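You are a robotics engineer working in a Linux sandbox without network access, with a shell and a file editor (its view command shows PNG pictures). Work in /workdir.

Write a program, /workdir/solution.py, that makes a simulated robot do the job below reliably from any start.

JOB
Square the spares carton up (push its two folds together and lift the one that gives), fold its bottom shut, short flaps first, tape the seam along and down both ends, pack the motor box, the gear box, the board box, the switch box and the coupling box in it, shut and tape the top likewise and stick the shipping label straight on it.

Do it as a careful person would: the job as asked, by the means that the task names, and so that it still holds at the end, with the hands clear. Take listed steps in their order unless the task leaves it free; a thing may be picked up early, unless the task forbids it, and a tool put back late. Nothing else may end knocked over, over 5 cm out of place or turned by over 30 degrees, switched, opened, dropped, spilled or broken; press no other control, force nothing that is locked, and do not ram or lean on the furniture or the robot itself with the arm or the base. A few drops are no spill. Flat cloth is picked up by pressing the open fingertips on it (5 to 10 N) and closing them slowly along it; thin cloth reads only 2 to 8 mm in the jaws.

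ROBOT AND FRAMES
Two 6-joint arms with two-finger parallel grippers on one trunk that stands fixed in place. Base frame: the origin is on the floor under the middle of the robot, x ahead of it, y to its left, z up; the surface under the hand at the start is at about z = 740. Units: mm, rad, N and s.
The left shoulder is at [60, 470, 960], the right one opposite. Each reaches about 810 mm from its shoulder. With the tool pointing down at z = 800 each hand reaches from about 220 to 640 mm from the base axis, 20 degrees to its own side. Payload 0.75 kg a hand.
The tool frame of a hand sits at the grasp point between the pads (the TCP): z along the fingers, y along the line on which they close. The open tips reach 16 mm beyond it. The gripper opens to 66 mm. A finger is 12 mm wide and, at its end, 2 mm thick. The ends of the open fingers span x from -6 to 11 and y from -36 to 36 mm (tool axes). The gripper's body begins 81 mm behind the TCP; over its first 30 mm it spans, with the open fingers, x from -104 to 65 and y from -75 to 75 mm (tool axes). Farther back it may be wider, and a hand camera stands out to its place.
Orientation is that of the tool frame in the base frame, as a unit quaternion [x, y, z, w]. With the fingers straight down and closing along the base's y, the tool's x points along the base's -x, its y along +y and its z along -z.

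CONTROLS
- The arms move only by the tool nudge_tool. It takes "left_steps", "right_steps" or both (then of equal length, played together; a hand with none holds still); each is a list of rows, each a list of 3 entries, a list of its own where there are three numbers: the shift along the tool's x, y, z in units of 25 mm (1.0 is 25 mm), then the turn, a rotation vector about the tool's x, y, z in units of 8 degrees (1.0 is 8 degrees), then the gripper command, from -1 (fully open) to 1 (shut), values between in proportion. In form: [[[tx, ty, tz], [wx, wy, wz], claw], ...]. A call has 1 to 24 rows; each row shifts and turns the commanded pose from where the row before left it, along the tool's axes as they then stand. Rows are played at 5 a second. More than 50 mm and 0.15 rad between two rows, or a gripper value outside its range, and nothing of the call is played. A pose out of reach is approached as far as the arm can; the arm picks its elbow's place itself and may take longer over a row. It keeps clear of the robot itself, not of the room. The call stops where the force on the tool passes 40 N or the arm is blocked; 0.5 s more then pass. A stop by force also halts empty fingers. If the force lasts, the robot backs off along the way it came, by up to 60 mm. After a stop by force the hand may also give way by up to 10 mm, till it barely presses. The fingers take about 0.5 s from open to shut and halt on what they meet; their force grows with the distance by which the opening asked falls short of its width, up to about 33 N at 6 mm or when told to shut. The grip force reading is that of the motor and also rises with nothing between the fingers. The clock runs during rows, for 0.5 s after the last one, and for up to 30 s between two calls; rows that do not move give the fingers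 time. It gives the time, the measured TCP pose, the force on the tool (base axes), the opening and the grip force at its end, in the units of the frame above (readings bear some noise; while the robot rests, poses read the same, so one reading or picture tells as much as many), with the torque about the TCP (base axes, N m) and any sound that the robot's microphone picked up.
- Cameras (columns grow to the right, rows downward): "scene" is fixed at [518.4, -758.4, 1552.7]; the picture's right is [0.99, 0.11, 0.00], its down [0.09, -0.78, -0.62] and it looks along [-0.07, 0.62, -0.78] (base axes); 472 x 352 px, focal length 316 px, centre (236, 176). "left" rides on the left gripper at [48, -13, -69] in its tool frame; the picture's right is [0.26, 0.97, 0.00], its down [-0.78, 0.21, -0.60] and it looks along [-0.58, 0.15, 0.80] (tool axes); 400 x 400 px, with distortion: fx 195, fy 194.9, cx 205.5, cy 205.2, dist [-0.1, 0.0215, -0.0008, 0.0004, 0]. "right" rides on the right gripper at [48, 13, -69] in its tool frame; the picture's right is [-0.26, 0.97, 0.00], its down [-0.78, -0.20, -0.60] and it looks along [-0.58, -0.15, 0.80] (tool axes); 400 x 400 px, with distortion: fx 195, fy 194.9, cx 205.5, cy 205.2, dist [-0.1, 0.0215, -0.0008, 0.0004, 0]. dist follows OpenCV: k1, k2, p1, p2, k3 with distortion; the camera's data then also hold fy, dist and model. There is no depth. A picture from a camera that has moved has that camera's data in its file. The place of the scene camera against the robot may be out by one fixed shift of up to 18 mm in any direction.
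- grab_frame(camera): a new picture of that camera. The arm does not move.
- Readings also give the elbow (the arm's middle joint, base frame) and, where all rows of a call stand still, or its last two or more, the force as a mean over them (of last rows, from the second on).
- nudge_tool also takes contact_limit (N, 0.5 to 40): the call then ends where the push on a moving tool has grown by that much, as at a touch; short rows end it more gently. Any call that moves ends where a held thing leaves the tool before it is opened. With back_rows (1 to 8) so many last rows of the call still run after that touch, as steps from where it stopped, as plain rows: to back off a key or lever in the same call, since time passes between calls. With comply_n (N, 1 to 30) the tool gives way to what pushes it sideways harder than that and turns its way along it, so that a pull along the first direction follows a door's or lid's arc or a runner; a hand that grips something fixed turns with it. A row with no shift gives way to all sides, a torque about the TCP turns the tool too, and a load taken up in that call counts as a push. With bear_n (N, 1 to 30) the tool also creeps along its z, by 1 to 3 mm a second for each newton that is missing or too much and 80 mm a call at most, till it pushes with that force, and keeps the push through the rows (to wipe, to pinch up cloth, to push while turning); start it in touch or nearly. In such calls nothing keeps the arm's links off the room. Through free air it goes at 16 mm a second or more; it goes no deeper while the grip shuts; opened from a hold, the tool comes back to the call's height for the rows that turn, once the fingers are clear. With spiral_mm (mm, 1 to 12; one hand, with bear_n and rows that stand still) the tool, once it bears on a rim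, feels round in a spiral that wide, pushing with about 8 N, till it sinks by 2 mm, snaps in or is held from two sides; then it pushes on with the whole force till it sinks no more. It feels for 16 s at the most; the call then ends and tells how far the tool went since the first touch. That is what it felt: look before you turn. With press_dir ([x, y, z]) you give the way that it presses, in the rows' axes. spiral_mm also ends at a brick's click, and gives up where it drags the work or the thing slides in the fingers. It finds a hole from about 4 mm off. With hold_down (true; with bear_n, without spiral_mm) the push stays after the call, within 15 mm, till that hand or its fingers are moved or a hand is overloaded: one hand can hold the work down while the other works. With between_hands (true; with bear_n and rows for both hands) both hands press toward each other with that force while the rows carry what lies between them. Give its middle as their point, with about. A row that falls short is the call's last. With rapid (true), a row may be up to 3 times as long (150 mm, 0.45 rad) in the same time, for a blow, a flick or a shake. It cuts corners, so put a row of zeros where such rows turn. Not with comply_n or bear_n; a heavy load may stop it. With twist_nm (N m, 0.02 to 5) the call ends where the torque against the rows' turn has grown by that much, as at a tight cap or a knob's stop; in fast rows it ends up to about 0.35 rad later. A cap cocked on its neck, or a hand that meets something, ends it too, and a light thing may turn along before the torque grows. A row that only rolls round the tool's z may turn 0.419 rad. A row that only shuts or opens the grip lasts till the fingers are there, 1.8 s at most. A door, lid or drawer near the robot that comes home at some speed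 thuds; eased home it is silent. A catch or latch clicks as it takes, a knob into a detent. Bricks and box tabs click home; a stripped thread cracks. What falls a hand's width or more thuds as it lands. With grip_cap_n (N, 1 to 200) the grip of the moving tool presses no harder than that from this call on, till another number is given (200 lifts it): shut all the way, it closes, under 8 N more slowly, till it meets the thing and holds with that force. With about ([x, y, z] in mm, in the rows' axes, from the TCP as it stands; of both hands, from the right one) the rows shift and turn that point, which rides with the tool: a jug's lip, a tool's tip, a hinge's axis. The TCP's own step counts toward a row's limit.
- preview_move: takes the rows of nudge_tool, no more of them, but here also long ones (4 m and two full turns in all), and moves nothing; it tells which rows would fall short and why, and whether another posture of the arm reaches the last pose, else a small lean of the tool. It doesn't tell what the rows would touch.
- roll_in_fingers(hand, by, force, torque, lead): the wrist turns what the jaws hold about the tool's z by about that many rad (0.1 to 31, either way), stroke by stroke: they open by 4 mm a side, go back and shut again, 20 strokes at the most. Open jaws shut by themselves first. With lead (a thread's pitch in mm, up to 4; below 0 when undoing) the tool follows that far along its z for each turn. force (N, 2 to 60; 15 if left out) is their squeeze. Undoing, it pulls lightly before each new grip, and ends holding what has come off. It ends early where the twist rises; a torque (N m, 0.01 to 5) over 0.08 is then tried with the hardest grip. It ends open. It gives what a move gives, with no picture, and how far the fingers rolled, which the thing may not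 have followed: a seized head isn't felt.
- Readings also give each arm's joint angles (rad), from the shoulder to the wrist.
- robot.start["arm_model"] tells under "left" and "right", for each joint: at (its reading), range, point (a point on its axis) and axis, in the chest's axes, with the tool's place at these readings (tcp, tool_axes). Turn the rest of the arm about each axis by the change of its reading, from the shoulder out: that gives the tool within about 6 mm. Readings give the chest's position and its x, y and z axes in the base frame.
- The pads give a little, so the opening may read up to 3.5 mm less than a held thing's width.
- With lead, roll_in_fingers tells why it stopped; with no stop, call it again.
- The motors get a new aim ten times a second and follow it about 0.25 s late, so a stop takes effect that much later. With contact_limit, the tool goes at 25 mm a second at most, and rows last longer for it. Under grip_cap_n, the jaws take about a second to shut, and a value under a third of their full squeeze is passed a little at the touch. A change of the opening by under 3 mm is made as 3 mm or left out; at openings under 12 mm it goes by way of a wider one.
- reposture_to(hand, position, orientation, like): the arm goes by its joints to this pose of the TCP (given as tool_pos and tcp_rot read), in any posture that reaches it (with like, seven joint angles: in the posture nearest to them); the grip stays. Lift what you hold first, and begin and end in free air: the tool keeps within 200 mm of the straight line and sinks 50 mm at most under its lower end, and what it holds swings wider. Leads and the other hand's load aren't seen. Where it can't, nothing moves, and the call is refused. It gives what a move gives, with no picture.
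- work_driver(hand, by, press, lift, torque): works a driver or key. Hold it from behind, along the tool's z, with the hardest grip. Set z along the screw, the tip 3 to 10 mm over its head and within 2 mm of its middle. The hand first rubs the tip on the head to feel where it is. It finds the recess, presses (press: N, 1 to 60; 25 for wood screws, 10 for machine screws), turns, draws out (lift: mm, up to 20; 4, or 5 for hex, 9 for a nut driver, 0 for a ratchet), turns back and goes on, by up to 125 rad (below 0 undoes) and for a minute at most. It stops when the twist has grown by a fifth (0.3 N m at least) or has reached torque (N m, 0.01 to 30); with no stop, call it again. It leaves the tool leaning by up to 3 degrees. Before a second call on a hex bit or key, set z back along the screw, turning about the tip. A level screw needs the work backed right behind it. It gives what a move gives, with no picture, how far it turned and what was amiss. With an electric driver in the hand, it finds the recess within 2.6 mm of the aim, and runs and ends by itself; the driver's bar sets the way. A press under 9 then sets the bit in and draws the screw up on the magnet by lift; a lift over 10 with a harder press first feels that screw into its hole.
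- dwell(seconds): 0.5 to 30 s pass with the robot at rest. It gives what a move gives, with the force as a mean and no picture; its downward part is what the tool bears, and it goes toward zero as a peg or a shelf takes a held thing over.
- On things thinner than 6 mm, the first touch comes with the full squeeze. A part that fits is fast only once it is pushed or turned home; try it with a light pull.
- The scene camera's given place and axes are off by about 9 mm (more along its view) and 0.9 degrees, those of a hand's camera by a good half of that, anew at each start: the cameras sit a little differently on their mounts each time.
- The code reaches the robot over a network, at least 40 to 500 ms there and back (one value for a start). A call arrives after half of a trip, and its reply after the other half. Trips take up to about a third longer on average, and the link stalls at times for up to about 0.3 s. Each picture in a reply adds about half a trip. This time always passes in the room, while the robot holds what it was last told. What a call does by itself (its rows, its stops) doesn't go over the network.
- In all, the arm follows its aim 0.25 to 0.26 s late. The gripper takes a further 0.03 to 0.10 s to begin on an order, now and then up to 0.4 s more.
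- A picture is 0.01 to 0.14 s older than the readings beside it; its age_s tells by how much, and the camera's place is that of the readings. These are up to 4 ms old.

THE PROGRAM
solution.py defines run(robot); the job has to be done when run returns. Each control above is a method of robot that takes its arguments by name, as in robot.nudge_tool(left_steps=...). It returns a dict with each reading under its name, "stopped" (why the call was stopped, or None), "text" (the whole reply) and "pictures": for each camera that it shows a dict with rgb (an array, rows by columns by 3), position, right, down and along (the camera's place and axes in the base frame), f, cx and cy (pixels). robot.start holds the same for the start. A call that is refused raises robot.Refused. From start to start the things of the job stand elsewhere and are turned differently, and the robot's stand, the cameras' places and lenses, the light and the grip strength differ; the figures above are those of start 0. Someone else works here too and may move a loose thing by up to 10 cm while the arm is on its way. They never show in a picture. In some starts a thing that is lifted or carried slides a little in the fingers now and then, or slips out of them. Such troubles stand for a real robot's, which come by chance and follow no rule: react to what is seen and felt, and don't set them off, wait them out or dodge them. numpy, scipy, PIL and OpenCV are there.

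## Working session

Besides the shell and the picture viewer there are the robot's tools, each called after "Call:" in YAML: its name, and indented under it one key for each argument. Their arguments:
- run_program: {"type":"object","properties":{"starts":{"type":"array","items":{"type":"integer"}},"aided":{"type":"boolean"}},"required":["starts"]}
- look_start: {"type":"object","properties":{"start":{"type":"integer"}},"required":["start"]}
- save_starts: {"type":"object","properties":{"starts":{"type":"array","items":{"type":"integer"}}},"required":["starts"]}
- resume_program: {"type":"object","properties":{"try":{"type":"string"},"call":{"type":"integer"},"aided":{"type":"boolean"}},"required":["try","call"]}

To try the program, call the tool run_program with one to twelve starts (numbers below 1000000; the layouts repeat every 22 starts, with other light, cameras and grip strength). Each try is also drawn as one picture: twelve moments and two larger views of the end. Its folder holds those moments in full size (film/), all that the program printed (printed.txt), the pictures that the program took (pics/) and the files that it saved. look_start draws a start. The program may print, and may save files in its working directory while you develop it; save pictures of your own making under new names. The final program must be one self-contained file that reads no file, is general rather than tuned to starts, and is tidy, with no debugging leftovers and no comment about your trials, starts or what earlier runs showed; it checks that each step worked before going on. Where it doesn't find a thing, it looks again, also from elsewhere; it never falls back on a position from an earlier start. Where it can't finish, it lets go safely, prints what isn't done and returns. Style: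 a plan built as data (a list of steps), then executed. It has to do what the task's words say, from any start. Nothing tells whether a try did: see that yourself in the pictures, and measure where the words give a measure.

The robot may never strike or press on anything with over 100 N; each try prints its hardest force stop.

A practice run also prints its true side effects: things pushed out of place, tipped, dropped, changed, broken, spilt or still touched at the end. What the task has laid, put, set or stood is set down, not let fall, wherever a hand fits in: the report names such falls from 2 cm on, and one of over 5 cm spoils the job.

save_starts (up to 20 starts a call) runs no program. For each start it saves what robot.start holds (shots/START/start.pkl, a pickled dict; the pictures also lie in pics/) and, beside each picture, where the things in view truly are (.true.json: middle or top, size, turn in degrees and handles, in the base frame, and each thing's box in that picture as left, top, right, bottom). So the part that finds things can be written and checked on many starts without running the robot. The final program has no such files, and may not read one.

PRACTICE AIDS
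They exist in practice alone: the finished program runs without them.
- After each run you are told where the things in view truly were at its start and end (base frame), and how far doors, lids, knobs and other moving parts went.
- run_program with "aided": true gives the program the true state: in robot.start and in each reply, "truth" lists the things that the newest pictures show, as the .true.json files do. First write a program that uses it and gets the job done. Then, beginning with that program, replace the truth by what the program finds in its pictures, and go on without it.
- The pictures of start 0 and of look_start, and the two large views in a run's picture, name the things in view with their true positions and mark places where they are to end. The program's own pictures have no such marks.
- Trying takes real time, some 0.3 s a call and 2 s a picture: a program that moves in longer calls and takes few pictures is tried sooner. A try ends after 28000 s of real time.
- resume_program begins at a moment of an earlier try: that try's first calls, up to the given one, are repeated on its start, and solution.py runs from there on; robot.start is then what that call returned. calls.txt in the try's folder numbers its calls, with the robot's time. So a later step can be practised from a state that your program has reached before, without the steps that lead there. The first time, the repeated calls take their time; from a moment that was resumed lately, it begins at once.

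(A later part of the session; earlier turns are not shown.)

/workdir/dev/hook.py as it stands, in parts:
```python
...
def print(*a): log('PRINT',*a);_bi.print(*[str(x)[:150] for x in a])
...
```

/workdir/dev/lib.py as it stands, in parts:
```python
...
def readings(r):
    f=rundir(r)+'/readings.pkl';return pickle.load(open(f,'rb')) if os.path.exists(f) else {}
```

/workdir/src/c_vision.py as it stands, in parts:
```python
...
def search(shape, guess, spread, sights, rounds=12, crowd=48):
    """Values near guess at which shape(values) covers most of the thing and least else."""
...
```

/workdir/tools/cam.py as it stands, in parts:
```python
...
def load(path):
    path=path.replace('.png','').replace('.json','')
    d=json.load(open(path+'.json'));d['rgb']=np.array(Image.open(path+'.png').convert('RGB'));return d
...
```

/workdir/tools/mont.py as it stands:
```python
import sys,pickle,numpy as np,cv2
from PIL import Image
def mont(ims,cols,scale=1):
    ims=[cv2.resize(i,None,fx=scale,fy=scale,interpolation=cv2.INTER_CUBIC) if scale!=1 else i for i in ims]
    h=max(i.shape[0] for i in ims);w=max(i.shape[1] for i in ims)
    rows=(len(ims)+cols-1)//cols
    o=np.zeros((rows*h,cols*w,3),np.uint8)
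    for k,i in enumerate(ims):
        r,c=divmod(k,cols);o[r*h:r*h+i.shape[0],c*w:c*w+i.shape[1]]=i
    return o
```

```bash
cd /workdir; cat src/g_bench.py src/j_erect.py src/m_flip.py src/y_site.py src/z_plan.py
```

```text
# --------------------------------------------------------------- the bench

UNSEEN = [block(vec(600, -200, TABLE + 40), np.eye(3), (800, 2200, 80)),
          block(vec(880, -400, TABLE + 140), np.eye(3), (400, 900, 280))]


def looking(hand, eye, target, roll=0.0):
    """Waypoint with the hand's camera at eye and the target seen clear of the fingers."""
    axes = axes_zx(target - eye, SHOULDER[hand] - eye - UP * 300) @ turn(2, roll)
    axes = axes @ turn(1, 0.44) @ turn(0, -CAMERA[hand][1] / 83)
    return eye - axes @ CAMERA[hand], axes, OPEN


def shade(balls, eye, points):
    """The share of the points that the balls hide from an eye."""
    rays, offsets = points - eye, balls[:, :3] - eye
    along = offsets @ (rays / np.linalg.norm(rays, axis=1, keepdims=True)).T
    return ((offsets ** 2).sum(1)[:, None] - along ** 2 < (balls[:, 3:] + 12) ** 2).any(0).mean()


def nearer_hand(point):
    return min(HANDS, key=lambda hand: norm(point[:2] - SHOULDER[hand][:2]))


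class Bench(Rig):
    """The robot together with what it has seen of the things on the table."""

    def __init__(self, robot):
        super().__init__(robot)
        self.things['unseen'] = UNSEEN
        self.carton = self.gun = self.gun_home = self.gun_grip = self.label = self.site = None
        self.depth = self.clear = None
        self.stacks, self.gun_aside, self.gauges = [0.0, 0.0], 0.0, vec(22, 18, 26)

    def put_carton(self, carton):
        self.carton, self.things['carton'] = carton, list(carton.blocks())

    def put_gun(self, place):
        self.gun, self.things['gun'] = place, gun_blocks(gun_lying(*place))

    def put_label(self, place):
        self.label, self.things['feeder'] = place, [feeder_block(*place), label_block(*place)]

    def loose(self, without=()):
        """The blocks of what stands on the table."""
        return [part for name, blocks in self.things.items() for part in blocks
                if name not in ('table', 'platform', 'unseen', *without)]

    def ground(self):
        """The names of what is so flat that fingertips may come down on it."""
        return ['table', 'carton'] if self.carton.opening < 9 else ['table']

    def rest(self, hand):
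        """Move an arm aside, to where it hides little of the carton from the scene camera."""
        arm, side = self.arms[hand], np.sign(SHOULDER[hand][1])
        points = (corners(self.things['carton']).reshape(-1, 3) if self.carton
                  else np.insert(GRID[30:90:10, 120:240:10].reshape(-1, 2), 2, TABLE, axis=1))
        postures = [vec(side * waist, -0.45, 1.9, 0, 1.2, 0) for waist in (-0.1, 0.25, 0.6, 0.95)]
        eye = self.calibration.scene[0]
        goal = min(postures, key=lambda q: shade(arm.balls(q, OPEN), eye, points) + side * q[0] / 30)
        if np.abs(goal - arm.aim).max() > 0.15:
            self.travel(hand, goal, OPEN)

    def make_way(self, hand, points):
        """Send the other arm aside if it is near where this one is to go."""
        path = self.path_through(hand, points, EITHER_WRIST)[0]
        if self.room(hand, path, OPEN, without=self.things).min() < 70:
            self.rest(OTHER[hand])

    def peek(self, target, height=300.0, hand=None, toward=None, least_back=80):
        """A hand camera's view of a point from above."""
        hand = hand or nearer_hand(target)
        toward = unit((SHOULDER[hand] - target) * (1, 1, 0)) if toward is None else toward
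        for back, higher in itertools.product(range(least_back, 600, 60), (0, 60)):
            point = looking(hand, target + UP * (height + higher) + toward * back, target)
            if self.ease(hand, [point], flips=UPRIGHT) > 15:
                self.make_way(hand, [point])
                self.enter(hand, [point], UPRIGHT)
                return self.look(hand)
        raise Failed('no place to look from')

    def sight_of(self, view, name, colour):
        """The evidence for a thing in a view, with all other known things hidden."""
        others = self.loose([name])
        if others:
            view.hide_pieces(list(corners(others)), 2)
        return Sight.of(view, colour)

    def see_carton(self, make, guess, spread, free_hands=HANDS, views=()):
        """Find the carton as make(values); where the view is poor, look again and from elsewhere."""
        guess, spread = vec(*guess), vec(*spread)
        centre, views = make(guess).centre, list(views)
        for attempt, widening in enumerate((1, 2, 3, 6)):
            if attempt == 1:
                for hand in free_hands:
                    self.rest(hand)
                views += [self.look(hand, 2) for hand in HANDS if hand not in free_hands
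                          and not len(self.arms[hand].held)
                          and norm(self.pose(hand)[0] - centre) < 330]
            if attempt == 2:
                views += [self.peek(centre, 260, hand) for hand in free_hands[-1:]]
            sights = [self.sight_of(view, 'carton', 'brown')
                      for view in views + [self.look('scene')]]
            wider = spread * np.where(np.arange(len(spread)) < 3, widening, 1)
            match = locate(lambda v: corners(make(v).blocks()), guess, wider, sights)
            doubt = np.diag(np.linalg.inv(match.information + np.diag(wider ** -2))) ** 0.5
            last_word = attempt >= 1 + bool(free_hands)
            if match.good(0.7 - 0.05 * min(attempt, 2), 45) and doubt[:3].max() < 1.2 + 3 * last_word:
                self.put_carton(make(match.values))
                return match.values
        raise Failed('the carton does not show where or as it should be')

    def see_box(self, name, views, reach, sizes):
        """Look for a box in the views, within reach of where it was; True if it is found."""
        allowed = (self.depth > 0) & ~cells_near(self.loose([name]), 3)
        if self.gun is not None:
            allowed &= ~cells_near(gun_blocks(gun_lying(*self.gun)), 30)
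        if name in self.things:
            allowed &= cells_near(self.things[name], reach)
        found = find_box(name, views, allowed, sizes)
        if found is not None:
            self.things[name] = [found]
        return found is not None


# ------------------------------------------------ steps: squaring the carton

def lying_place(carton):
    return vec(*carton.wall('front')[0][:2], carton.yaw)


def see_lying(bench, free_hands=HANDS, doubt=(8, 8, 3, 8), opening=None):
    """Find the lying carton anew; gives by how much it is off where it was thought to be."""
    before = lying_place(bench.carton)
    bench.see_carton(lambda v: Carton.lying(*v[:3], max(v[3], FLAT_OPENING)),
                     (*before, opening or bench.carton.opening), doubt, free_hands)
    return norm((lying_place(bench.carton) - before) * (1, 1, 4))


def squaring_ways(carton, gauge=26.0, roll=20.0):
    """Each hand's waypoints to close in on the two folds, squeeze them and raise the right one.

    A flat carton gives only if it is pushed right at its creases. The fingertips meet them by
    sliding on the table: the left hand is rolled onto a corner of its tip, and the right one
    stands on its rear finger, so that the opening gauge sets the height of the front one.
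    """
    left, yaw, first = carton.axes[:, 0], carton.yaw, carton.opening
    origin = vec(*lying_place(carton)[:2], TABLE)
    lean, gap, below = (20, gauge, 0) if first < 9 else (-4, SHUT, 8)

    def stop(clear, above, force, dip=50):
        axes = axes_zy(heading(yaw + 180, dip), left) @ yawed(roll)
        point = origin + left * (LENGTH / 2 + BOARD + clear) + UP * above
        return point - axes @ vec(3, 0, TIP), axes, SHUT, -left * force - UP * min(force, 3)

    def lift(opening, clear, above, force):
        axes = axes_zy(heading(yaw, 90 - lean * (1 - opening / 200)), left)
        radius = WIDTH - 5 * ramp(opening, 14, 35) * (not below)
        point = origin - left * (LENGTH / 2 + radius * cos(opening) + clear)
        point = point + UP * (BOARD + radius * sin(opening) - below + above)
        return (point - axes @ vec(0, gap / 2 + 2, TIP), axes, gap,
                left * force - UP * 4 * ramp(opening, 70, 90))

    openings = [first, max(first, 8)] + [max(first, a) for a in (12, 25, 35, 50, 60, 70, 80, 94)]
    forces = np.interp(openings, (14, 25, 35, 50, 70), (18, 14, 8, 3.5, 1.3))
    forces[:2] = np.minimum(forces[:2], 6)
    sunk = -4 * (not below)
    return {'left': [stop(14, 70, 0), stop(14, 12, 0), stop(11, -1, 0), stop(2, -1, 0.5)]
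            + [stop(0, -1, force / 2, 50 - a / 20) for a, force in zip(openings, forces)]
            + [stop(40, 2, 0, 45), stop(64, 100, 0, 45)],
            'right': [lift(first, 14, 70, 0), lift(first, 14, 12, 0), lift(first, 12, sunk, 0),
                      lift(first, 2, sunk, 0)]
            + [lift(a, 0, sunk * (a == first), force) for a, force in zip(openings, forces)]}


def tipping(lying, standing, clearance):
    """The tube on its way from lying to standing."""
    stages = []
    for centre, axes in [(lying.centre, lying.axes)] + blend((lying.centre, lying.axes),
                                                             (standing.centre, standing.axes), 6):
        tube = Carton(centre, axes)
        tube.centre = centre + UP * (TABLE + clearance - corners(tube.blocks())[..., 2].min())
        stages.append(tube)
    return stages[:-1] + [replace(standing, centre=standing.centre + UP * 12), standing]


def back_flap_grip(carton, gap=SHUT):
    return carton.pinch('back', carton.upper[3], 78, 52, gap, 73)


def standing_way(bench, lying):
    """The left hand's waypoints to pinch the squared tube's top flap and stand it on the site."""
    obstacles = bench.loose(['carton']) + [PLATFORM]
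    standing = Carton.standing(*bench.site)
    for clearance in (25, 55, 90):
        stages = tipping(lying, standing, clearance)
        room = min(room_between(tube.opened(opening).blocks(), obstacles)
                   for tube in stages[1:-1] for opening in (90, 60))
        if room > 15:
            break
    grip = back_flap_grip(lying, OPEN)
    return [drawn_back(grip, 70, OPEN), grip] + [back_flap_grip(tube) for tube in stages], room


def erecting_ease(bench, carton, floor):
    """The margin by which the lying carton can be squared and stood up; floor cuts it short."""
    blocks = carton.blocks()
    on_table = cell_value(bench.depth, corners(blocks[:4]).reshape(-1, 3)).min() + 10
    ease = min(on_table, room_between(blocks, bench.loose(['carton']) + [PLATFORM]))
    for hand, way in squaring_ways(carton).items():
        if ease > floor:
            ease = min(ease, bench.ease(hand, way, (), ('arm', 'carton', 'table')))
    if ease > floor:
        way, room = standing_way(bench, Carton.lying(*lying_place(carton), 90))
        ease = min(ease, room, bench.ease('left', way, (), ('arm', 'carton')))
    return ease


def push_track(start, side, offset, slant, length):
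    """The flat carton's places, and the fingertip's points, in a push on one of its four edges."""
    half = vec(LENGTH / 2 + WIDTH / 2 + BOARD, LONG_CREASE + FLAP, 0)
    contact = yawed(90 * side) @ vec(1, offset, 0) * half
    force = heading(90 * side + 180 + slant)
    rate = np.degrees(cross(contact, force)[2] / 150 ** 2)
    yaw = start[2]
    middle, track = vec(*start[:2], TABLE + 3) - heading(yaw) * WIDTH / 2, []
    for _ in range(length // 10 + 1):
        place = vec(*(middle + heading(yaw) * WIDTH / 2)[:2], yaw)
        track.append((place, middle + yawed(yaw) @ contact, heading(yaw + 90 * side)))
        middle, yaw = middle + yawed(yaw + rate * 5) @ force * 10, yaw + rate * 10
    return track


def pushing_way(track, roll):
    way = [(point + outward * 5 + UP * TIP, axes_zy(-UP, outward * roll), SHUT, -outward)
           for _, point, outward in track]
    before, after = shifted(way[0][:3], track[0][2] * 12), shifted(way[-1][:3], track[-1][2] * 10)
    return [shifted(before, UP * 70), before] + way + [after, shifted(after, UP * 70)]


def squaring_place(bench):
    """The nearest place where both hands can work on the flat carton."""
    places = np.array(list(itertools.product(range(340, 521, 20), range(-300, -99, 20),
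                                             range(80, 126, 9))), float)
    distances = np.linalg.norm((places - lying_place(bench.carton)) * (1, 1, 3), axis=1)
    for margin, place in itertools.product((12, 6, 3), places[np.argsort(distances)]):
        if erecting_ease(bench, Carton.lying(*place, FLAT_OPENING), margin) > margin:
            return place
    raise Failed('no place to square the carton')


def plan_push(bench, goal):
    """The hand, its waypoints and the carton's new place for the push that ends nearest to goal."""
    start, obstacles = lying_place(bench.carton), bench.loose(['carton'])
    least = min(room_between(bench.carton.blocks(), obstacles), 12) - 4
    tracks = [push_track(start, *push, 180) for push in itertools.product(
        range(4), np.linspace(-0.8, 0.8, 9), (0, -14, 14, -28, 28))]
    tracks = [track[:end] for track in tracks for end in range(2, len(track) + 1)]
    for track in sorted(tracks, key=lambda track: norm((track[-1][0] - goal) * (1, 1, 3)))[:400]:
        for hand, roll in itertools.product(HANDS[::-1], (1, -1)):
            way = pushing_way(track, roll)
            if (bench.ease(hand, way, ['table'], ('arm', 'carton'), UPRIGHT) > 4
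                    and all(room_between(Carton.lying(*place, FLAT_OPENING).blocks(), obstacles)
                            > least for place, _, _ in track[::-3])):
                return hand, way, track[-1][0]
    raise Failed('no way to push the flat carton')


def slide_carton(bench):
    """Push the flat carton to where both hands can work on it."""
    for _ in range(7):
        if erecting_ease(bench, bench.carton, 2) > 2:
            return
        hand, way, place = plan_push(bench, squaring_place(bench))
        bench.make_way(hand, way)
        bench.enter(hand, way, UPRIGHT)
        if see_lying(bench, ()) < 8:
            bench.move(hand, way[1:], 16)
            bench.put_carton(Carton.lying(*place, FLAT_OPENING))
            see_lying(bench, doubt=(14, 14, 6, 2))
    raise Failed('the flat carton does not slide to where it can be squared')


def square_carton(bench):
    """Push the two folds together and lift the right one till the walls stand square."""
    slide_carton(bench)
    gauge, bench.gauges = bench.gauges[0], np.roll(bench.gauges, -1)
    for hand, way in squaring_ways(bench.carton, gauge).items():
        bench.make_way(hand, way)
        bench.enter(hand, way)
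    if see_lying(bench, ()) > 25:
        raise Failed('the carton has been moved')
    ways = squaring_ways(bench.carton, gauge)
    left = bench.carton.axes[:, 0]

    def go(stages, stride):
        bench.together({hand: way[stages] for hand, way in ways.items()}, stride)

    go(np.s_[1:2], 15)
    go(np.s_[2:7], 4)
    if bench.lag('right') @ left > 28:
        raise Failed('the finger slid off the fold')
    go(np.s_[7:9], 7)
    if bench.lag('right') @ left < -9:
        go(np.s_[5:0:-1], 10)
        raise Failed('the fold did not give')
    go(np.s_[9:14], 8)
    bench.put_carton(Carton.lying(*lying_place(bench.carton), 90))
    bench.move('left', ways['left'][14:15], 10)
    bench.move('left', ways['left'][15:], 25)
    if see_lying(bench, (), (10, 10, 6, 8)) > 45 or abs(bench.carton.opening - 90) > 15:
        raise Failed('the carton is not square')


def pinch_flap(bench, hand, grip):
    bench.move(hand, [grip], 15)
    bench.grip(hand, SHUT)
    if not 1 < bench.gap(hand) < 6.5:
        raise Failed('the fingers did not get the flap')


def stand_carton(bench):
    """Take the squared tube by a flap and stand it on the site, its bottom flaps up."""
    way, left = standing_way(bench, bench.carton)[0], bench.carton.axes[:, 0]
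    bench.enter('left', way)
    pinch_flap(bench, 'left', way[1])
    bench.shift('right', UP * 20 - left * 35)
    bench.shift('right', UP * 40 - left * 50)
    bench.rest('right')
    bench.move('left', way[2:-1], 20, 0.08)
    bench.move('left', [pushing(way[-1], -UP * 2)], 6)
    if bench.gap('left') < 1:
        raise Slipped('the carton is gone from the fingers')
    bench.put_carton(Carton.standing(*bench.site).opened(58))
    let_go(bench, 'left', OPEN, 90)


def erect_carton(bench):
    """A tube that an earlier try has let go has sagged again, or has landed on its end."""
    before = bench.carton
    try:
        if before.axes[2, 2] < 0.5:
            see_lying(bench, doubt=(8, 8, 3, 14), opening=min(before.opening, 30))
    except Failed:
        bench.put_carton(Carton.standing(*bench.site).opened(50))
        try:
            see_standing(bench, doubt=(25, 25, 10))
        except Failed:
            bench.put_carton(before)
            raise
    if bench.carton.axes[2, 2] > 0.5:
        return
    square_carton(bench)
    stand_carton(bench)


# -------------------------------------------- steps: turning the carton over

TURNING_AXIS, TURNING_HEIGHT, SQUEEZE = -78.0, 180.0, 11.0


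def turning_ways(carton, site, slant=24):
    """Each hand's waypoints to squeeze the carton by its short walls and roll it onto the site.

    The left hand's two fingertips turn it; the right hand's shut ones are the pivot.
    """
    start = carton.at(0, 0, TURNING_AXIS)
    end = vec(*site[:2], TABLE - TURNING_AXIS)

    def grips(share, rise, clear, force):
        middle = start + (end - start) * share
        middle[2] += rise * (TABLE + TURNING_HEIGHT - middle[2])
        yaw = carton.yaw + (site[2] - carton.yaw) * share
        left, front, _ = yawed(yaw).T
        jaws = spin(left * -np.radians(15 + 180 * share)) @ front
        dip = 8 * cos(180 * share)
        turner = axes_zy(-left * cos(dip) - cross(left, jaws) * sin(dip), jaws)
        pivot = axes_zx(heading(yaw - slant, 8), -UP)
        reach = left * (LENGTH / 2 + BOARD + clear)
        return (pushing(touching(middle + reach, left, turner, 60), -left * force),
                pushing(touching(middle - reach, -left, pivot, SHUT), left * force))

    stages = [grips(0, 0, 30, 0), grips(0, 0, 5, 0), grips(0, 0, 0, SQUEEZE)]
    stages += [grips(share, 1, 0, SQUEEZE) for share in np.linspace(0, 1, 13)]
    stages += [grips(1, -0.04, 0, SQUEEZE), grips(1, 0, 5, 0), grips(1, 0, 30, 0)]
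    return dict(zip(HANDS, map(list, zip(*stages))))


def turn_carton_over(bench):
    for hand in HANDS:
        bench.rest(hand)
    see_standing(bench)
    slant = max((24, 32, 40), key=lambda slant: min(8, bench.ease(
        'right', turning_ways(bench.carton, bench.site, slant)['right'], (), ('arm', 'carton', 'table'))))
    for hand, way in turning_ways(bench.carton, bench.site, slant).items():
        bench.enter(hand, way)
        bench.settle(hand)
    if see_standing(bench, ()) > 20:
        raise Failed('the carton has been moved')
    ways = turning_ways(bench.carton, bench.site, slant)

    def go(stages, stride):
        bench.together({hand: way[stages] for hand, way in ways.items()}, stride, 0.08)

    go(np.s_[:2], 10)
    go(np.s_[2:3], 5)
    if max(norm(bench.lag(hand)) for hand in HANDS) > 16:
        raise Failed('the hands do not meet the carton as they should')
    go(np.s_[3:4], 7)
    go(np.s_[4:-3], 12)
    go(np.s_[-3:-2], 7)
    go(np.s_[-2:], 6)
    bench.put_carton(Carton.standing(*bench.site, shut_below=True))
    for hand in HANDS:
        bench.rest(hand)
    see_standing(bench)


# ------------------------------------------------ steps: choosing the site

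def site_jobs(bench, carton):
    """The work at a site, the likeliest to fail first: hand, waypoints and what they may touch."""
    site = (*carton.centre[:2], carton.yaw)
    yield 'right', gun_way(carton, GUN_CARRIED, TAPING), ('table', 'gun')
    yield 'left', left_closing_way(carton), ('table',)
    yield 'right', right_closing_way(carton.opened(90 if carton.shut_below else 54)), ('table',)
    yield 'right', front_flap_way(carton), ('table',)
    for hand, way in flaring_ways(carton.opened(90 if carton.shut_below else 52), site).items():
        yield hand, way, ()
    if not carton.shut_below:
        yield 'right', bracing_way(carton), ()
        yield 'right', [drawn_back(front_flap_grip(carton), 60, OPEN), front_flap_grip(carton)], ()
    for hand, way in turning_ways(bench.carton if carton.shut_below else carton, site).items():
        yield hand, way[3:] if carton.shut_below else way[:4], ('table',)


def site_ease(bench, carton, floor):
    """The margin by which the carton can be worked on where it stands; floor cuts it short."""
    obstacles, skewed = bench.loose(['carton']) + [PLATFORM], 90 if carton.shut_below else 52
    ease = min(cell_value(bench.depth, corners(carton.blocks()[:4]).reshape(-1, 3)).min() + 38,
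               room_between(carton.blocks(), obstacles) - 15,
               room_between(carton.opened(skewed).blocks(), obstacles))
    for hand, way, ignored in site_jobs(bench, carton):
        if ease <= floor:
            break
        if 'gun' in ignored:
            hold_gun(bench.arms[hand], GUN_CARRIED)
        ease = min(ease, bench.ease(hand, way, (), ('arm', 'carton', *ignored),
                                    UPRIGHT if 'gun' in ignored else EITHER_WRIST))
        bench.arms[hand].hold(NOTHING)
    return ease


def label_ease(bench, carton, pinches, ease, floor):
    """What is left of a site's margin when the label has to be put on there too."""
    trial = copy.copy(bench)
    trial.things = dict(bench.things)
    trial.put_carton(replace(carton, upper=(90,) * 4))
    for margin, worth in ((15, np.inf), (9, 14), (4, 8)):
        if min(ease, worth) > floor and plan_label(trial, pinches, margin):
            return min(ease, worth)
    return ease - 40


def choose_site(bench, shut_below):
    """Find the place for the standing carton with the most room and reach for all the work."""
    best, site, pinches = -150.0, vec(450, -190, 120), label_pinches(bench)
    for scale in np.linspace(1, 0.1, 400):
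        other = site + bench.random.normal(size=3) * scale * (40, 40, 10)
        carton = flared(Carton.standing(*other, shut_below=shut_below))
        ease = site_ease(bench, carton, best)
        if shut_below and ease > max(best, 0):
            ease = max(label_ease(bench, carton, pinches, ease, best), ease / 100)
        if ease > best:
            best, site = ease, other
    if best < -5:
        raise Failed('no room to stand the carton')
    bench.site = site


# ---------------------------------------------------------------- the plan

def back_off(bench, hands=HANDS):
    """Let go of the carton and take the hands out of the way; a hand with a load stays."""
    for hand in hands:
        arm = bench.arms[hand]
        try:
            if len(arm.held) and bench.gap(hand) > 5:
                continue
            arm.hold(NOTHING)
            if bench.room(hand, arm.aim, OPEN) < 25:
                here = bench.pose(hand)
                bench.move(hand, [drawn_back(here, 0, max(arm.gap, 30))] * 2
                           + [shifted(drawn_back(here, 70, max(arm.gap, 30)), UP * 30)], 15)
            bench.rest(hand)
        except Failed as trouble:
            print(f'the {hand} hand could not back off: {trouble}')


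def give_up(bench, steps):
    """Put the tape gun back if it is in the hand, and say what is left undone."""
    try:
        if bench.arms['right'].mass:
            bench.shift('right', UP * 70, 10)
            lay_gun_down(bench)
    except Failed as trouble:
        print(f'the tape gun could not be put back: {trouble}')
    back_off(bench)
    print('not done:', '; '.join(dict.fromkeys(step.purpose for step in steps)))


@dataclass
class Step:
    """A part of the job; after a try that fails, the given hands back off."""
    purpose: str
    action: callable
    arguments: tuple = ()
    tries: int = 3
    hands: tuple = HANDS


PLAN = [
    Step('calibrate the arms and cameras', calibrate),
    Step('find the things on the table', survey),
    Step('clear the boxes off the work place', park_boxes, tries=12),
    Step('choose a site for the open tube', choose_site, (False,), tries=1),
    Step('square the carton and stand it up', erect_carton, tries=6),
    Step('spread the long flaps', flare_long_flaps),
    *[Step('fold the bottom shut', fold, tries=1)
      for fold in (fold_right_flap, fold_left_flap, fold_back_flap, fold_front_flap)],
    Step('take the tape gun', take_gun, hands=('right',)),
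    *[Step('tape the bottom', part, tries=1) for part in (tape_far_end, tape_seam, tape_near_end)],
    Step('put the tape gun back', return_gun),
    Step('check the tape', mend_tape),
    Step('choose a site for packing', choose_site, (True,), tries=1),
    Step('turn the carton over', turn_carton_over),
    Step('spread the long flaps', flare_long_flaps),
    *[Step(f'pack the {name}', pack_box, (name,), tries=6) for name in BOXES],
    *[Step('fold the top shut', fold, tries=1)
      for fold in (fold_right_flap, fold_left_flap, fold_back_flap, fold_front_flap)],
    Step('take the tape gun', take_gun, hands=('right',)),
    *[Step('tape the top', part, tries=1) for part in (tape_far_end, tape_seam, tape_near_end)],
    Step('put the tape gun back', return_gun),
    Step('check the tape', mend_tape),
    Step('lay the label on', lay_label),
    Step('press the label down', press_label, tries=2),
]


def perform(bench, step):
    for _ in range(step.tries):
        try:
            step.action(bench, *step.arguments)
            return True
        except Failed as trouble:
            print(f'trouble in "{step.purpose}": {trouble}')
            back_off(bench, step.hands)
    return False


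def run(robot):
    bench = Bench(robot)
    for index, step in enumerate(PLAN):
        if not perform(bench, step):
            give_up(bench, PLAN[index:])
            return
    print('done')
```

```bash
cd /workdir; cat src/b_things.py; cat dev/hook.py; cat dev/x13.py; cat dev/x16.py; cat dev/mk.py
```

```text
# ------------------------------------------------------------------ things

BOXES = {'motor box': ('blue', (92, 48, 46)), 'gear box': ('yellow', (62, 50, 32)),
         'board box': ('green', (75, 50, 22)), 'switch box': ('red', (56, 40, 26)),
         'coupling box': ('white', (56, 38, 30))}
LENGTH, WIDTH, BOARD, FLAP = 240.0, 170.0, 4.0, 86.0
LONG_CREASE, SHORT_CREASE = 50.5, 46.5
SIDES = ('left', 'right', 'front', 'back')
FEEDER_SIZE, LABEL_SIZE, LABEL_AHEAD = (118, 120, 75), (114, 76), 25.0


@dataclass
class Carton:
    """The carton as a tube with a flap at either end of each wall.

    Its axes run toward the left (short) wall, toward the front (long) wall and along the tube,
    toward the upper flaps. The flaps' angles are in the order of SIDES; 90 is shut.
    """
    centre: np.ndarray
    axes: np.ndarray
    opening: float = 90.0
    upper: tuple = (0, 0, 0, 0)
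    lower: tuple = (0, 0, 0, 0)

    @classmethod
    def lying(cls, x, y, yaw, opening):
        """Lying on the long wall whose middle is at (x, y); yaw points to its left."""
        left = heading(yaw)
        rise = UP * sin(opening) - left * cos(opening)
        centre = vec(x, y, TABLE + BOARD) + rise * WIDTH / 2
        return cls(centre, np.column_stack([left, -UP, cross(UP, left)]), opening)

    @classmethod
    def standing(cls, x, y, yaw, opening=90.0, upper=(0, 0, 0, 0), shut_below=False):
        height = LONG_CREASE + (1 if shut_below else FLAP + 1)
        return cls(vec(x, y, TABLE + height), yawed(yaw), opening, tuple(upper),
                   (90 * shut_below,) * 4)

    @property
    def yaw(self):
        return bearing(self.axes[:, 0])

    @property
    def shut_below(self):
        return any(self.lower)

    def wall(self, side):
        """Middle of a wall's inner face, its outward normal, direction, length and half height."""
        left, front, _ = self.axes.T
        across = front * sin(self.opening) + left * cos(self.opening)
        if side in ('left', 'right'):
            sign = 1 if side == 'left' else -1
            outward = sign * (left * sin(self.opening) - front * cos(self.opening))
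            return self.centre + sign * left * LENGTH / 2, outward, across, WIDTH, SHORT_CREASE
        sign = 1 if side == 'front' else -1
        return self.centre + sign * across * WIDTH / 2, sign * front, left, LENGTH, LONG_CREASE

    def blocks(self):
        """The four walls, then the upper and the lower flaps."""
        walls, flaps, axis = [], {1: [], -1: []}, self.axes[:, 2]
        for side, upper, lower in zip(SIDES, self.upper, self.lower):
            middle, outward, along, length, half = self.wall(side)
            walls.append([middle + outward * BOARD / 2, along * length / 2, axis * half,
                          outward * BOARD / 2])
            for end, angle in ((1, upper), (-1, lower)):
                radial = end * axis * cos(angle) - outward * sin(angle)
                face = outward * cos(angle) + end * axis * sin(angle)
                crease = middle + outward * BOARD / 2 + end * axis * (half - sin(angle))
                flaps[end].append([crease + radial * FLAP / 2, along * (length / 2 - 3),
                                   radial * FLAP / 2, face * BOARD / 2])
        return np.array(walls + flaps[1] + flaps[-1])

    def opened(self, opening):
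        """The same tube with another opening and its back wall where it is."""
        other = replace(self, opening=opening)
        return replace(other, centre=self.centre + self.wall('back')[0] - other.wall('back')[0])

    def folded(self, **angles):
        return replace(self, upper=tuple(angles.get(s, a) for s, a in zip(SIDES, self.upper)))

    def at(self, left, front, above):
        """A point given along the carton's axes, from the middle of its shut upper face."""
        return self.centre + self.axes @ vec(left, front, above + LONG_CREASE + 1)

    def flap(self, side, angle, along, radius):
        """A point inside an upper flap, with the flap's radial, normal and crease directions."""
        middle, outward, crease, _, half = self.wall(side)
        axis = self.axes[:, 2]
        radial = axis * cos(angle) - outward * sin(angle)
        point = middle + outward * BOARD / 2 + axis * half + crease * along + radial * radius
        return point, radial, outward * cos(angle) + axis * sin(angle), crease

    def pinch(self, side, angle, along, lean, gap=SHUT, radius=70):
        """Waypoint that holds a flap by its faces; the hand leans along the crease."""
        point, radial, _, crease = self.flap(side, angle, along, radius)
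        return point, axes_zx(-radial * cos(lean) - crease * sin(lean), crease), gap

    def press(self, side, angle, along, radius, axes, gap=SHUT, across=0.0):
        """Waypoint with a fingertip that holds a flap at a fold angle against its spring."""
        point, radial, normal, _ = self.flap(side, angle, along, radius)
        spring = self.wall(side)[3] * (0.65 + 0.006 * angle) / radius * (angle >= 0)
        return pushing(touching(point + normal * BOARD / 2, normal, axes, gap, across),
                       -spring * (normal + 0.4 * cos(angle) * radial))

    def stroke(self, side, angle, along, lean, tilt, gap, radius=56, finger=1):
        """Waypoint with the hand as in a pinch at angle tilt and one fingertip on the flap.

        finger is 1 for the one that such a pinch has outside the flap, -1 for the other.
        """
        axes = self.pinch(side, tilt, along, lean)[1]
        outer = np.sign(axes[:, 1] @ self.flap(side, tilt, along, radius)[2])
        return self.press(side, angle, along, radius, axes, gap, finger * outer * gap / 2)


def box_block(size, x, y, yaw, floor=TABLE):
    return block(vec(x, y, floor + size[2] / 2), yawed(yaw), size)


def label_block(x, y, yaw):
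    """The label on its feeder; yaw points from the free end to the feeder's back."""
    return box_block(LABEL_SIZE + (0.4,), x, y, yaw, TABLE + FEEDER_SIZE[2])


def feeder_block(x, y, yaw):
    return box_block(FEEDER_SIZE, *(vec(x, y, 0) + heading(yaw) * LABEL_AHEAD)[:2], yaw)


# The tape gun's frame: x from the handle to the roller, z along the roll's axle.
GUN_HEIGHT = 29.0
ROLL, ROLLER = vec(38, 7.5, 0), vec(141.5, -50.5, 0)
HANDLE = block(vec(-89, -17, 0), np.eye(3), (128, 22, 32))
ROUNDED_HANDLE = np.array([HANDLE[0] + vec(64, 4 + 7 * cos(a), 9 + 7 * sin(a)) * signs
                           for a in (0, 45, 90) for signs in itertools.product((-1, 1), repeat=3)])
HUB = np.array([ROLL + heading(a) * 37 + UP * 26 for a in range(0, 360, 15)])
GUN_BALLS = np.array(
    [(*ROLLER[:2], z, 12) for z in (-14, 0, 14)]
    + [(*(ROLL + heading(a) * 40)[:2], z, 15) for a in range(0, 360, 30) for z in (-12, 12)]
    + [(x, -17, 0, 16) for x in np.linspace(-140, -30, 7)]
    + [(x, y, z, 10) for x, y in ((128, -22), (110, -35), (110, -10)) for z in (-18, 18)], float)


def gun_lying(x, y, yaw):
    return vec(x, y, TABLE + GUN_HEIGHT), yawed(yaw)


def gun_red_parts(pose):
    return [pose[0] + part @ pose[1].T for part in (ROUNDED_HANDLE, HUB)]


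def gun_blocks(pose):
    parts = (HANDLE, block(ROLL, np.eye(3), (110, 110, 58)),
             block(vec(122, -32, 0), np.eye(3), (64, 62, 58)))
    return [np.vstack([pose[0] + pose[1] @ part[0], part[1:] @ pose[1].T]) for part in parts]
# ---- development hook: logs to log.txt
import sys as _sys,pickle as _pickle,traceback as _tb,time as _time,json as _json,builtins as _bi
_LOG=[];_N=[0];_B=[None];SNAP=set();START=-1;_TRUTH={};_RD={};_CMD={'left':[],'right':[]};_MOVES=[]
np.set_printoptions(precision=1,suppress=True,linewidth=200)
def log(*a): _LOG.append(' '.join(str(x) for x in a))
def print(*a): log('PRINT',*a);_bi.print(*[str(x)[:150] for x in a])
def _where():
    f=_sys._getframe(2);out=[]
    while f:
        n=f.f_code.co_name
        if n in('perform','run'): break
        if n not in('call','play','together','move','shift','_call','_look','<listcomp>','_see','inner','_tog'): out.append(f'{n}:{f.f_lineno}')
        f=f.f_back
    return out
def _short(n): return n.replace('spares carton','').replace(' bottom flap','B').replace(' top flap','T').replace(' wall','W').strip()
def _truth(reply,what='spares'):
    T=reply.get('truth') or []
    _TRUTH.update({t['name']:t for t in T});out=[]
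    for t in sorted(T,key=lambda t:t['name']):
        if what in t['name'] and 'inside' not in t['name']:
            if 'now' in t:
                if abs(t['now'])>1.5: out.append(f"{_short(t['name'])} {t['now']:.0f}")
            else: out.append(f"{_short(t['name'])} {[round(c) for c in t.get('centre',t.get('top',[]))]} y{t.get('yaw')} t{t.get('tilt')}")
    return '; '.join(out)
class _Proxy:
    def __init__(s,r): s.r=r;s.start=r.start;s.Refused=r.Refused
    def __getattr__(s,n):
        def inner(**k):
            x=getattr(s.r,n)(**k);_N[0]+=1;s.last=x
            _RD[_N[0]]={**{a:b for a,b in x.items() if a not in('pictures','arm_model')},'pictures':{c:{**p,'rgb':cv2.imencode('.png',p['rgb'])[1]} for c,p in (x.get('pictures') or {}).items()}}
            for l in x['text'].split('\n'):
                if 'heard' in l: log('   >>',l[:150],'t',x['time'])
            return x
        return inner
def _i(v): return '('+','.join(f'{x:.0f}'.replace('-0','0') for x in v)+')'
def _est(s,h):
    a=s.arms[h];p,ax=a.pose;J=np.column_stack([joint_torques(h,a.aim,[(p+ax@a.contact,e,6)]) for e in np.eye(3)]);W=1/vec(.3,.8,1.5,.2,.2,.1)
    return a.force+np.linalg.lstsq(J*W[:,None],STIFFNESS*(a.aim-a.bias-s.posture(h))*W,rcond=None)[0]
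_order0=Arm.order
def _order(s,q,o): c=_order0(s,q,o);_CMD[s.hand].append(c.copy());return c
Arm.order=_order
_call0=Rig.call
def _call(s,control,hands,**k):
    w=_where();rec={h:dict(n=_N[0]+1,hand=h,control=control,where=w[:3],cmds=_CMD[h][:],before=joints(s.reading,h),offset=s.calibration.offset[h],**copy.deepcopy({a:b for a,b in s.arms[h].__dict__.items() if a not in('held','hand')})) for h in hands}
    for h in hands: _CMD[h].clear()
    try: _call0(s,control,hands,**k)
    except Failed as e:
        log(f'#{_N[0]} STOP {w[:3]} {str(e)[:80]}',*[vec(*s.reading[h+'_contact_force']) for h in hands]);raise
    for h in hands: _MOVES.append(dict(rec[h],after=joints(s.reading,h),felt=s.reading[h+'_contact_force']))
    if not w[0].startswith(('travel','reposture')):
        log(f"#{_N[0]} t{s.reading['time']:.0f} {' '.join(w[:2] if w[0][:4] in('grip','sett','pinc') else w[:1])}",*[f"| {h[0]} lag{_i(s.lag(h))} r{np.degrees(norm(spin_of(s.pose(h)[1].T@s.arms[h].pose[1]))):.0f} g{s.gap(h):.1f} F{_i(s.arms[h].force)} est{_i(_est(s,h))} rd{norm(s.reading[h+'_contact_force']):.0f}" for h in hands])
        if any(x.split(':')[0] in SNAP for x in w): snap(s)
Rig.call=_call
SPLIT={};CAM={}
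_tog0=Rig.together
def _tog(s,paths,*a,**k):
    n=next((SPLIT[x.split(':')[0]] for x in _where() if x.split(':')[0] in SPLIT),0);L=len(next(iter(paths.values())))
    if not n: return _tog0(s,paths,*a,**k)
    for i in range(0,L,n):
        _tog0(s,{h:list(w)[i:i+n] for h,w in paths.items()},*a,**k);snap(s)
        for h in paths:
            if h in CAM: s.robot.grab_frame(camera=CAM[h])
Rig.together=_tog
def snap(s,what='spares',camera='scene'):
    x=s.robot.grab_frame(camera=camera);log(f'    snap {_N[0]}:',_truth(x,what))
_look0=Rig.look
def _look(s,camera,*a):
    v=_look0(s,camera,*a);_truth(s.robot.last);return v
Rig.look=_look
_see0=Bench.see_carton
def _see(s,make,guess,spread,*a,**k):
    try: v=_see0(s,make,guess,spread,*a,**k)
    except Failed: log(f'  #{_N[0]} see FAILED guess',vec(*guess),'| truth',_truth(s.robot.last));raise
    c=s.carton;m,o=c.wall('front')[:2];log(f'  #{_N[0]} see',vec(*guess),'->',v,'front',m+o*2,'| truth',_truth(s.robot.last));return v
Bench.see_carton=_see
_perform0=perform
def perform(bench,step):
    _B[0]=bench;t=_time.process_time();log(f"== {step.purpose} {step.arguments} call {_N[0]} t{bench.reading['time']:.0f}")
    ok=_perform0(bench,step);log(f'   cpu {_time.process_time()-t:.0f} site',bench.site)
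    mark(bench);return ok
def mark(bench):
    log('MARK',_N[0]);state={k:v for k,v in bench.__dict__.items() if k not in('robot','reading','arms','calibration','carton')}
    state.update(arms={h:a.__dict__ for h,a in bench.arms.items()},calibration=bench.calibration.__dict__,carton=bench.carton and bench.carton.__dict__,truth=dict(_TRUTH))
    _pickle.dump(state,open(f'state{_N[0]:04d}.pkl','wb'))
_run0=run
def experiment(start): pass
def run(robot):
    global START
    p=vec(*robot.start['pictures']['scene']['position']) if 'scene' in (robot.start.get('pictures') or {}) else vec(0,0,0)
    START=next((int(s) for s,q in STARTS.items() if norm(p-q)<.01),-1);log('START',START);experiment(START)
    try:
        if RESUME:
            import base64,zlib
            _N[0],state=RESUME[0],_pickle.loads(zlib.decompress(base64.b64decode(RESUME[1])));init0=Bench.__init__
            def init(b,r):
                Rig0=Calibration.__init__;Calibration.__init__=lambda *a:None;init0(b,r);Calibration.__init__=Rig0;state.pop('truth',None)
                b.calibration.__dict__.update(state.pop('calibration'))
                for h,a in state.pop('arms').items(): b.arms[h].__dict__.update(a)
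                c=state.pop('carton');b.carton=c and Carton(**c);b.__dict__.update(state);log('resumed; lags',[b.lag(h) for h in HANDS])
            Bench.__init__=init
        _run0(_Proxy(robot))
    except Exception: log(_tb.format_exc());_bi.print(_tb.format_exc()[-600:])
    finally:
        open('log.txt','w').write('\n'.join(_LOG)+'\n');_pickle.dump(_RD,open('readings.pkl','wb'));_pickle.dump(_MOVES,open('moves.pkl','wb'))
_perform1=perform
def perform(bench,step):
    n=bench.heard.count('rip');ok=_perform1(bench,step)
    if step.action.__name__.startswith('tape'): log('   RIPS',bench.heard.count('rip')-n,'aside',bench.gun_aside,'grip',bench.gun_grip)
    if not ok or step.action.__name__ not in('park_boxes','choose_site','pack_box'): snap(bench)
    if step.action.__name__ in('pack_box','park_boxes'): log('   boxes',_truth(bench.robot.last,' box'))
    return ok
_sl=see_laid_label
def see_laid_label(b):
    g=b.label;_sl(b);t=_TRUTH.get('shipping label');t and log(f'  #{_N[0]} label',g,'->',b.label,'truth',t['centre'],t['yaw']+90,t['foot_top_z'])
_lay=plan_label
def plan_label(b,P,m):
    p=_lay(b,P,m)
    if b is _B[0]: log('   plan_label',m,p and p[:2])
    return p
_ts=tape_shown;_VOTES=[]
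def tape_shown(*a):
    v=_ts(*a);_VOTES.append(''.join('.+-'[int(x)] for x in v));return v
_bs=bare_stretches
def bare_stretches(b):
    _VOTES.clear();r=_bs(b);log(f'   TAPEPIC {_N[0]}',*[' '.join(_VOTES[i:i+6])+' |' for i in (0,6,12)]);return r
SNAP|={'fold_back_flap','drag_box'}
_pd=plan_drag
def plan_drag(b,n,h):
    r=_pd(b,n,h);log('   DRAG',n,r[0],b.things[n][0][0],r[2],r[3]);return r
SPLIT['fold_front_flap']=1
def back_off(b): pass
PLAN[:]=[Step('front',fold_front_flap,tries=1)]
_snap0=snap
def snap(s,what='spares',camera='scene'):
    _snap0(s);log('      L',(s.pose('left')[0]-s.carton.at(0,0,0))@s.carton.axes,'R',(s.pose('right')[0]-s.carton.at(0,0,0))@s.carton.axes,vec(*s.reading['right_contact_force'])@s.carton.axes)
CAM['right']='right'
"python dev/mk.py [experiment.py]: builds solution.py; with an argument, the logging hook and the experiment are appended"
import glob,sys,pickle,os,json
src=''.join(open(f).read() for f in sorted(glob.glob('/workdir/src/*.py')))
if len(sys.argv)>1:
    if not os.path.exists('/workdir/dev/starts.json'):
        json.dump({s:pickle.load(open(f'/workdir/shots/{s}/start.pkl','rb'))['pictures']['scene']['position'] for s in range(80)},open('/workdir/dev/starts.json','w'),default=list)
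    res=None
    if len(sys.argv)>2:
        import base64,zlib
        res=(int(sys.argv[3]),base64.b64encode(zlib.compress(open(sorted(glob.glob(f'/workdir/runs/{sys.argv[2]}*/state{int(sys.argv[3]):04d}.pkl'))[0],'rb').read())).decode())
    src+=f'\n\nRESUME={res!r}'
    src+='\n\nSTARTS='+open('/workdir/dev/starts.json').read()+'\n'+open('/workdir/dev/hook.py').read()+open(sys.argv[1]).read()
compile(src,'solution.py','exec');open('/workdir/solution.py','w').write(src);print(len(src.split('\n')),'lines')
```

```bash
cd /workdir; cat dev/lib.py | head -40; python - <<'E'
import pickle,glob,re
for d in sorted(glob.glob('runs/108*')):
    R=pickle.load(open(d+'/readings.pkl','rb'))
    for n,r in R.items():
        if r.get('stopped') or 'out of reach' in r['text']:
            L=[l for l in r['text'].split('\n') if re.search('stop|reach|short|left the',l,re.I)]
            print(d[5:],n,repr(r.get('stopped'))[:160],'||',' / '.join(L)[:330])
E
```

```text
"loads src/*.py into one namespace for offline tests"
import glob,sys,json,os,pickle,time
sys.path[:0]=['/workdir/tools']
for _f in sorted(glob.glob('/workdir/src/*.py')): exec(compile(open(_f).read(),_f,'exec'),globals())
from PIL import Image
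from mont import mont
np.set_printoptions(precision=1,suppress=True,linewidth=200)
def loadpic(path):
    path=path.replace('.png','').replace('.json','');d=json.load(open(path+'.json'));d['rgb']=np.array(Image.open(path+'.png').convert('RGB'));return d
def oldview(path,cam):
    p=loadpic(path);return View({**p['read'],'pictures':{cam:p}},cam)
def save(ims,cols,name='a'): Image.fromarray(mont([np.clip(i if i.ndim==3 else np.dstack([i]*3),0,255).astype(np.uint8) for i in ims],cols)).save(f'/workdir/v/{name}.png')
def show(view,pieces=(),s=1,col=(255,0,255),im=None):
    if im is None:
        im=view.rgb*(1-.35*(view.hidden>0))[...,None];im=cv2.resize(np.clip(im,0,255).astype(np.uint8),None,fx=s,fy=s,interpolation=cv2.INTER_CUBIC)
    for p in pieces: cv2.polylines(im,[cv2.convexHull(np.rint(((view.project(p)+.5)*s-.5)*16).astype(np.int32))],True,col,1,cv2.LINE_AA,4)
    return im
def chart(b,extra=(),s=2):
    "top view of a bench: robot at the bottom"
    im=np.dstack([b.clear*60,(b.depth>0)*70+b.clear*60,b.clear*90]).astype(np.uint8);im=cv2.resize(im,None,fx=s,fy=s,interpolation=cv2.INTER_NEAREST)
    px=lambda c:((c[:,:2]-GRID[0,0])/CELL*s)[:,::-1].astype(np.int32)
    for B,col in((b.loose(),(255,255,0)),(list(extra),(255,0,255))):
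        for c in (corners(B) if B else []): cv2.polylines(im,[cv2.convexHull(px(c))],True,col,1)
    for h in HANDS: cv2.circle(im,tuple(map(int,px(SHOULDER[h][None])[0])),int(585/CELL*s),(255,255,255),1)
    return im[::-1,::-1][:,40*s:]
def rundir(r): return sorted(glob.glob(f'/workdir/runs/{r}*'))[-1] if not os.path.isdir(f'/workdir/runs/{r}') else f'/workdir/runs/{r}'
def restore(b,state):
    st=dict(state);b.truth=st.pop('truth',None)
    b.calibration.__dict__.update(st.pop('calibration'))
    for h,a in st.pop('arms').items(): b.arms[h].__dict__.update(a)
    c=st.pop('carton');b.carton=c and Carton(**c);b.__dict__.update(st);return b
def loadstate(r,call=10**9):
    "bench as it was at the last step's end up to that call"
    d=rundir(r);f=[x for x in sorted(glob.glob(d+'/state*.pkl')) if int(x[-8:-4])<=call][-1]
    class R: start=pickle.load(open('/workdir/shots/0/start.pkl','rb'))
    return restore(Bench(R),pickle.load(open(f,'rb')))
def runviews(r,b,lo=0,hi=10**9):
    out=[];rd={}
    for n,x in readings(r).items():
        rd={**rd,**x}
108_start25 294 'stopped in row 24 (left hand): the held thing left the tool; the commanded pose is now the measured one' || stopped in row 24 (left hand): the held thing left the tool; the commanded pose is now the measured one
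108_start25 305 'stopped in row 13 (left hand): the arm was blocked; the commanded pose is now the measured one' || stops so far: 1 / stopped in row 13 (left hand): the arm was blocked; the commanded pose is now the measured one
108_start27 279 'stopped in row 24 (left hand): the held thing left the tool; the commanded pose is now the measured one' || stopped in row 24 (left hand): the held thing left the tool; the commanded pose is now the measured one
108_start28 189 None || right hand out of reach, approached as far as the arm can: row 5 (row 5: the arm would meet the robot's body; short by 3.0 mm and 0.0 rad)
108_start31 578 'stopped in row 24 (left hand): the held thing left the tool; the commanded pose is now the measured one' || stopped in row 24 (left hand): the held thing left the tool; the commanded pose is now the measured one
108_start33 250 'stopped in row 24 (left hand): the held thing left the tool; the commanded pose is now the measured one' || stopped in row 24 (left hand): the held thing left the tool; the commanded pose is now the measured one
108_start33 365 None || left hand out of reach, approached as far as the arm can: row 9 (row 9: the arm would meet the robot's body; short by 17.0 mm and 0.035 rad)
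108_start33 366 None || left hand out of reach, approached as far as the arm can: row 4 (row 4: the arm would meet the robot's body; short by 11.0 mm and 0.0 rad)
108_start33 374 None || left hand out of reach, approached as far as the arm can: row 9 (row 9: the arm would meet the robot's body; short by 17.0 mm and 0.035 rad)
108_start33 375 None || left hand out of reach, approached as far as the arm can: row 4 (row 4: the arm would meet the robot's body; short by 10.0 mm and 0.0 rad)
108_start33 383 None || left hand out of reach, approached as far as the arm can: row 9 (row 9: the arm would meet the robot's body; short by 17.0 mm and 0.035 rad)
108_start33 384 None || left hand out of reach, approached as far as the arm can: row 4 (row 4: the arm would meet the robot's body; short by 10.0 mm and 0.0 rad)
108_start33 386 None || left hand out of reach, approached as far as the arm can: row 3 (row 3: the arm would meet the robot's body; short by 4.0 mm and 0.0 rad)
108_start35 251 'stopped in row 24 (left hand): the held thing left the tool; the commanded pose is now the measured one' || stopped in row 24 (left hand): the held thing left the tool; the commanded pose is now the measured one
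108_start37 155 'stopped in row 5 (right hand): the held thing left the tool; the commanded pose is now the measured one' || stopped in row 5 (right hand): the held thing left the tool; the commanded pose is now the measured one
```

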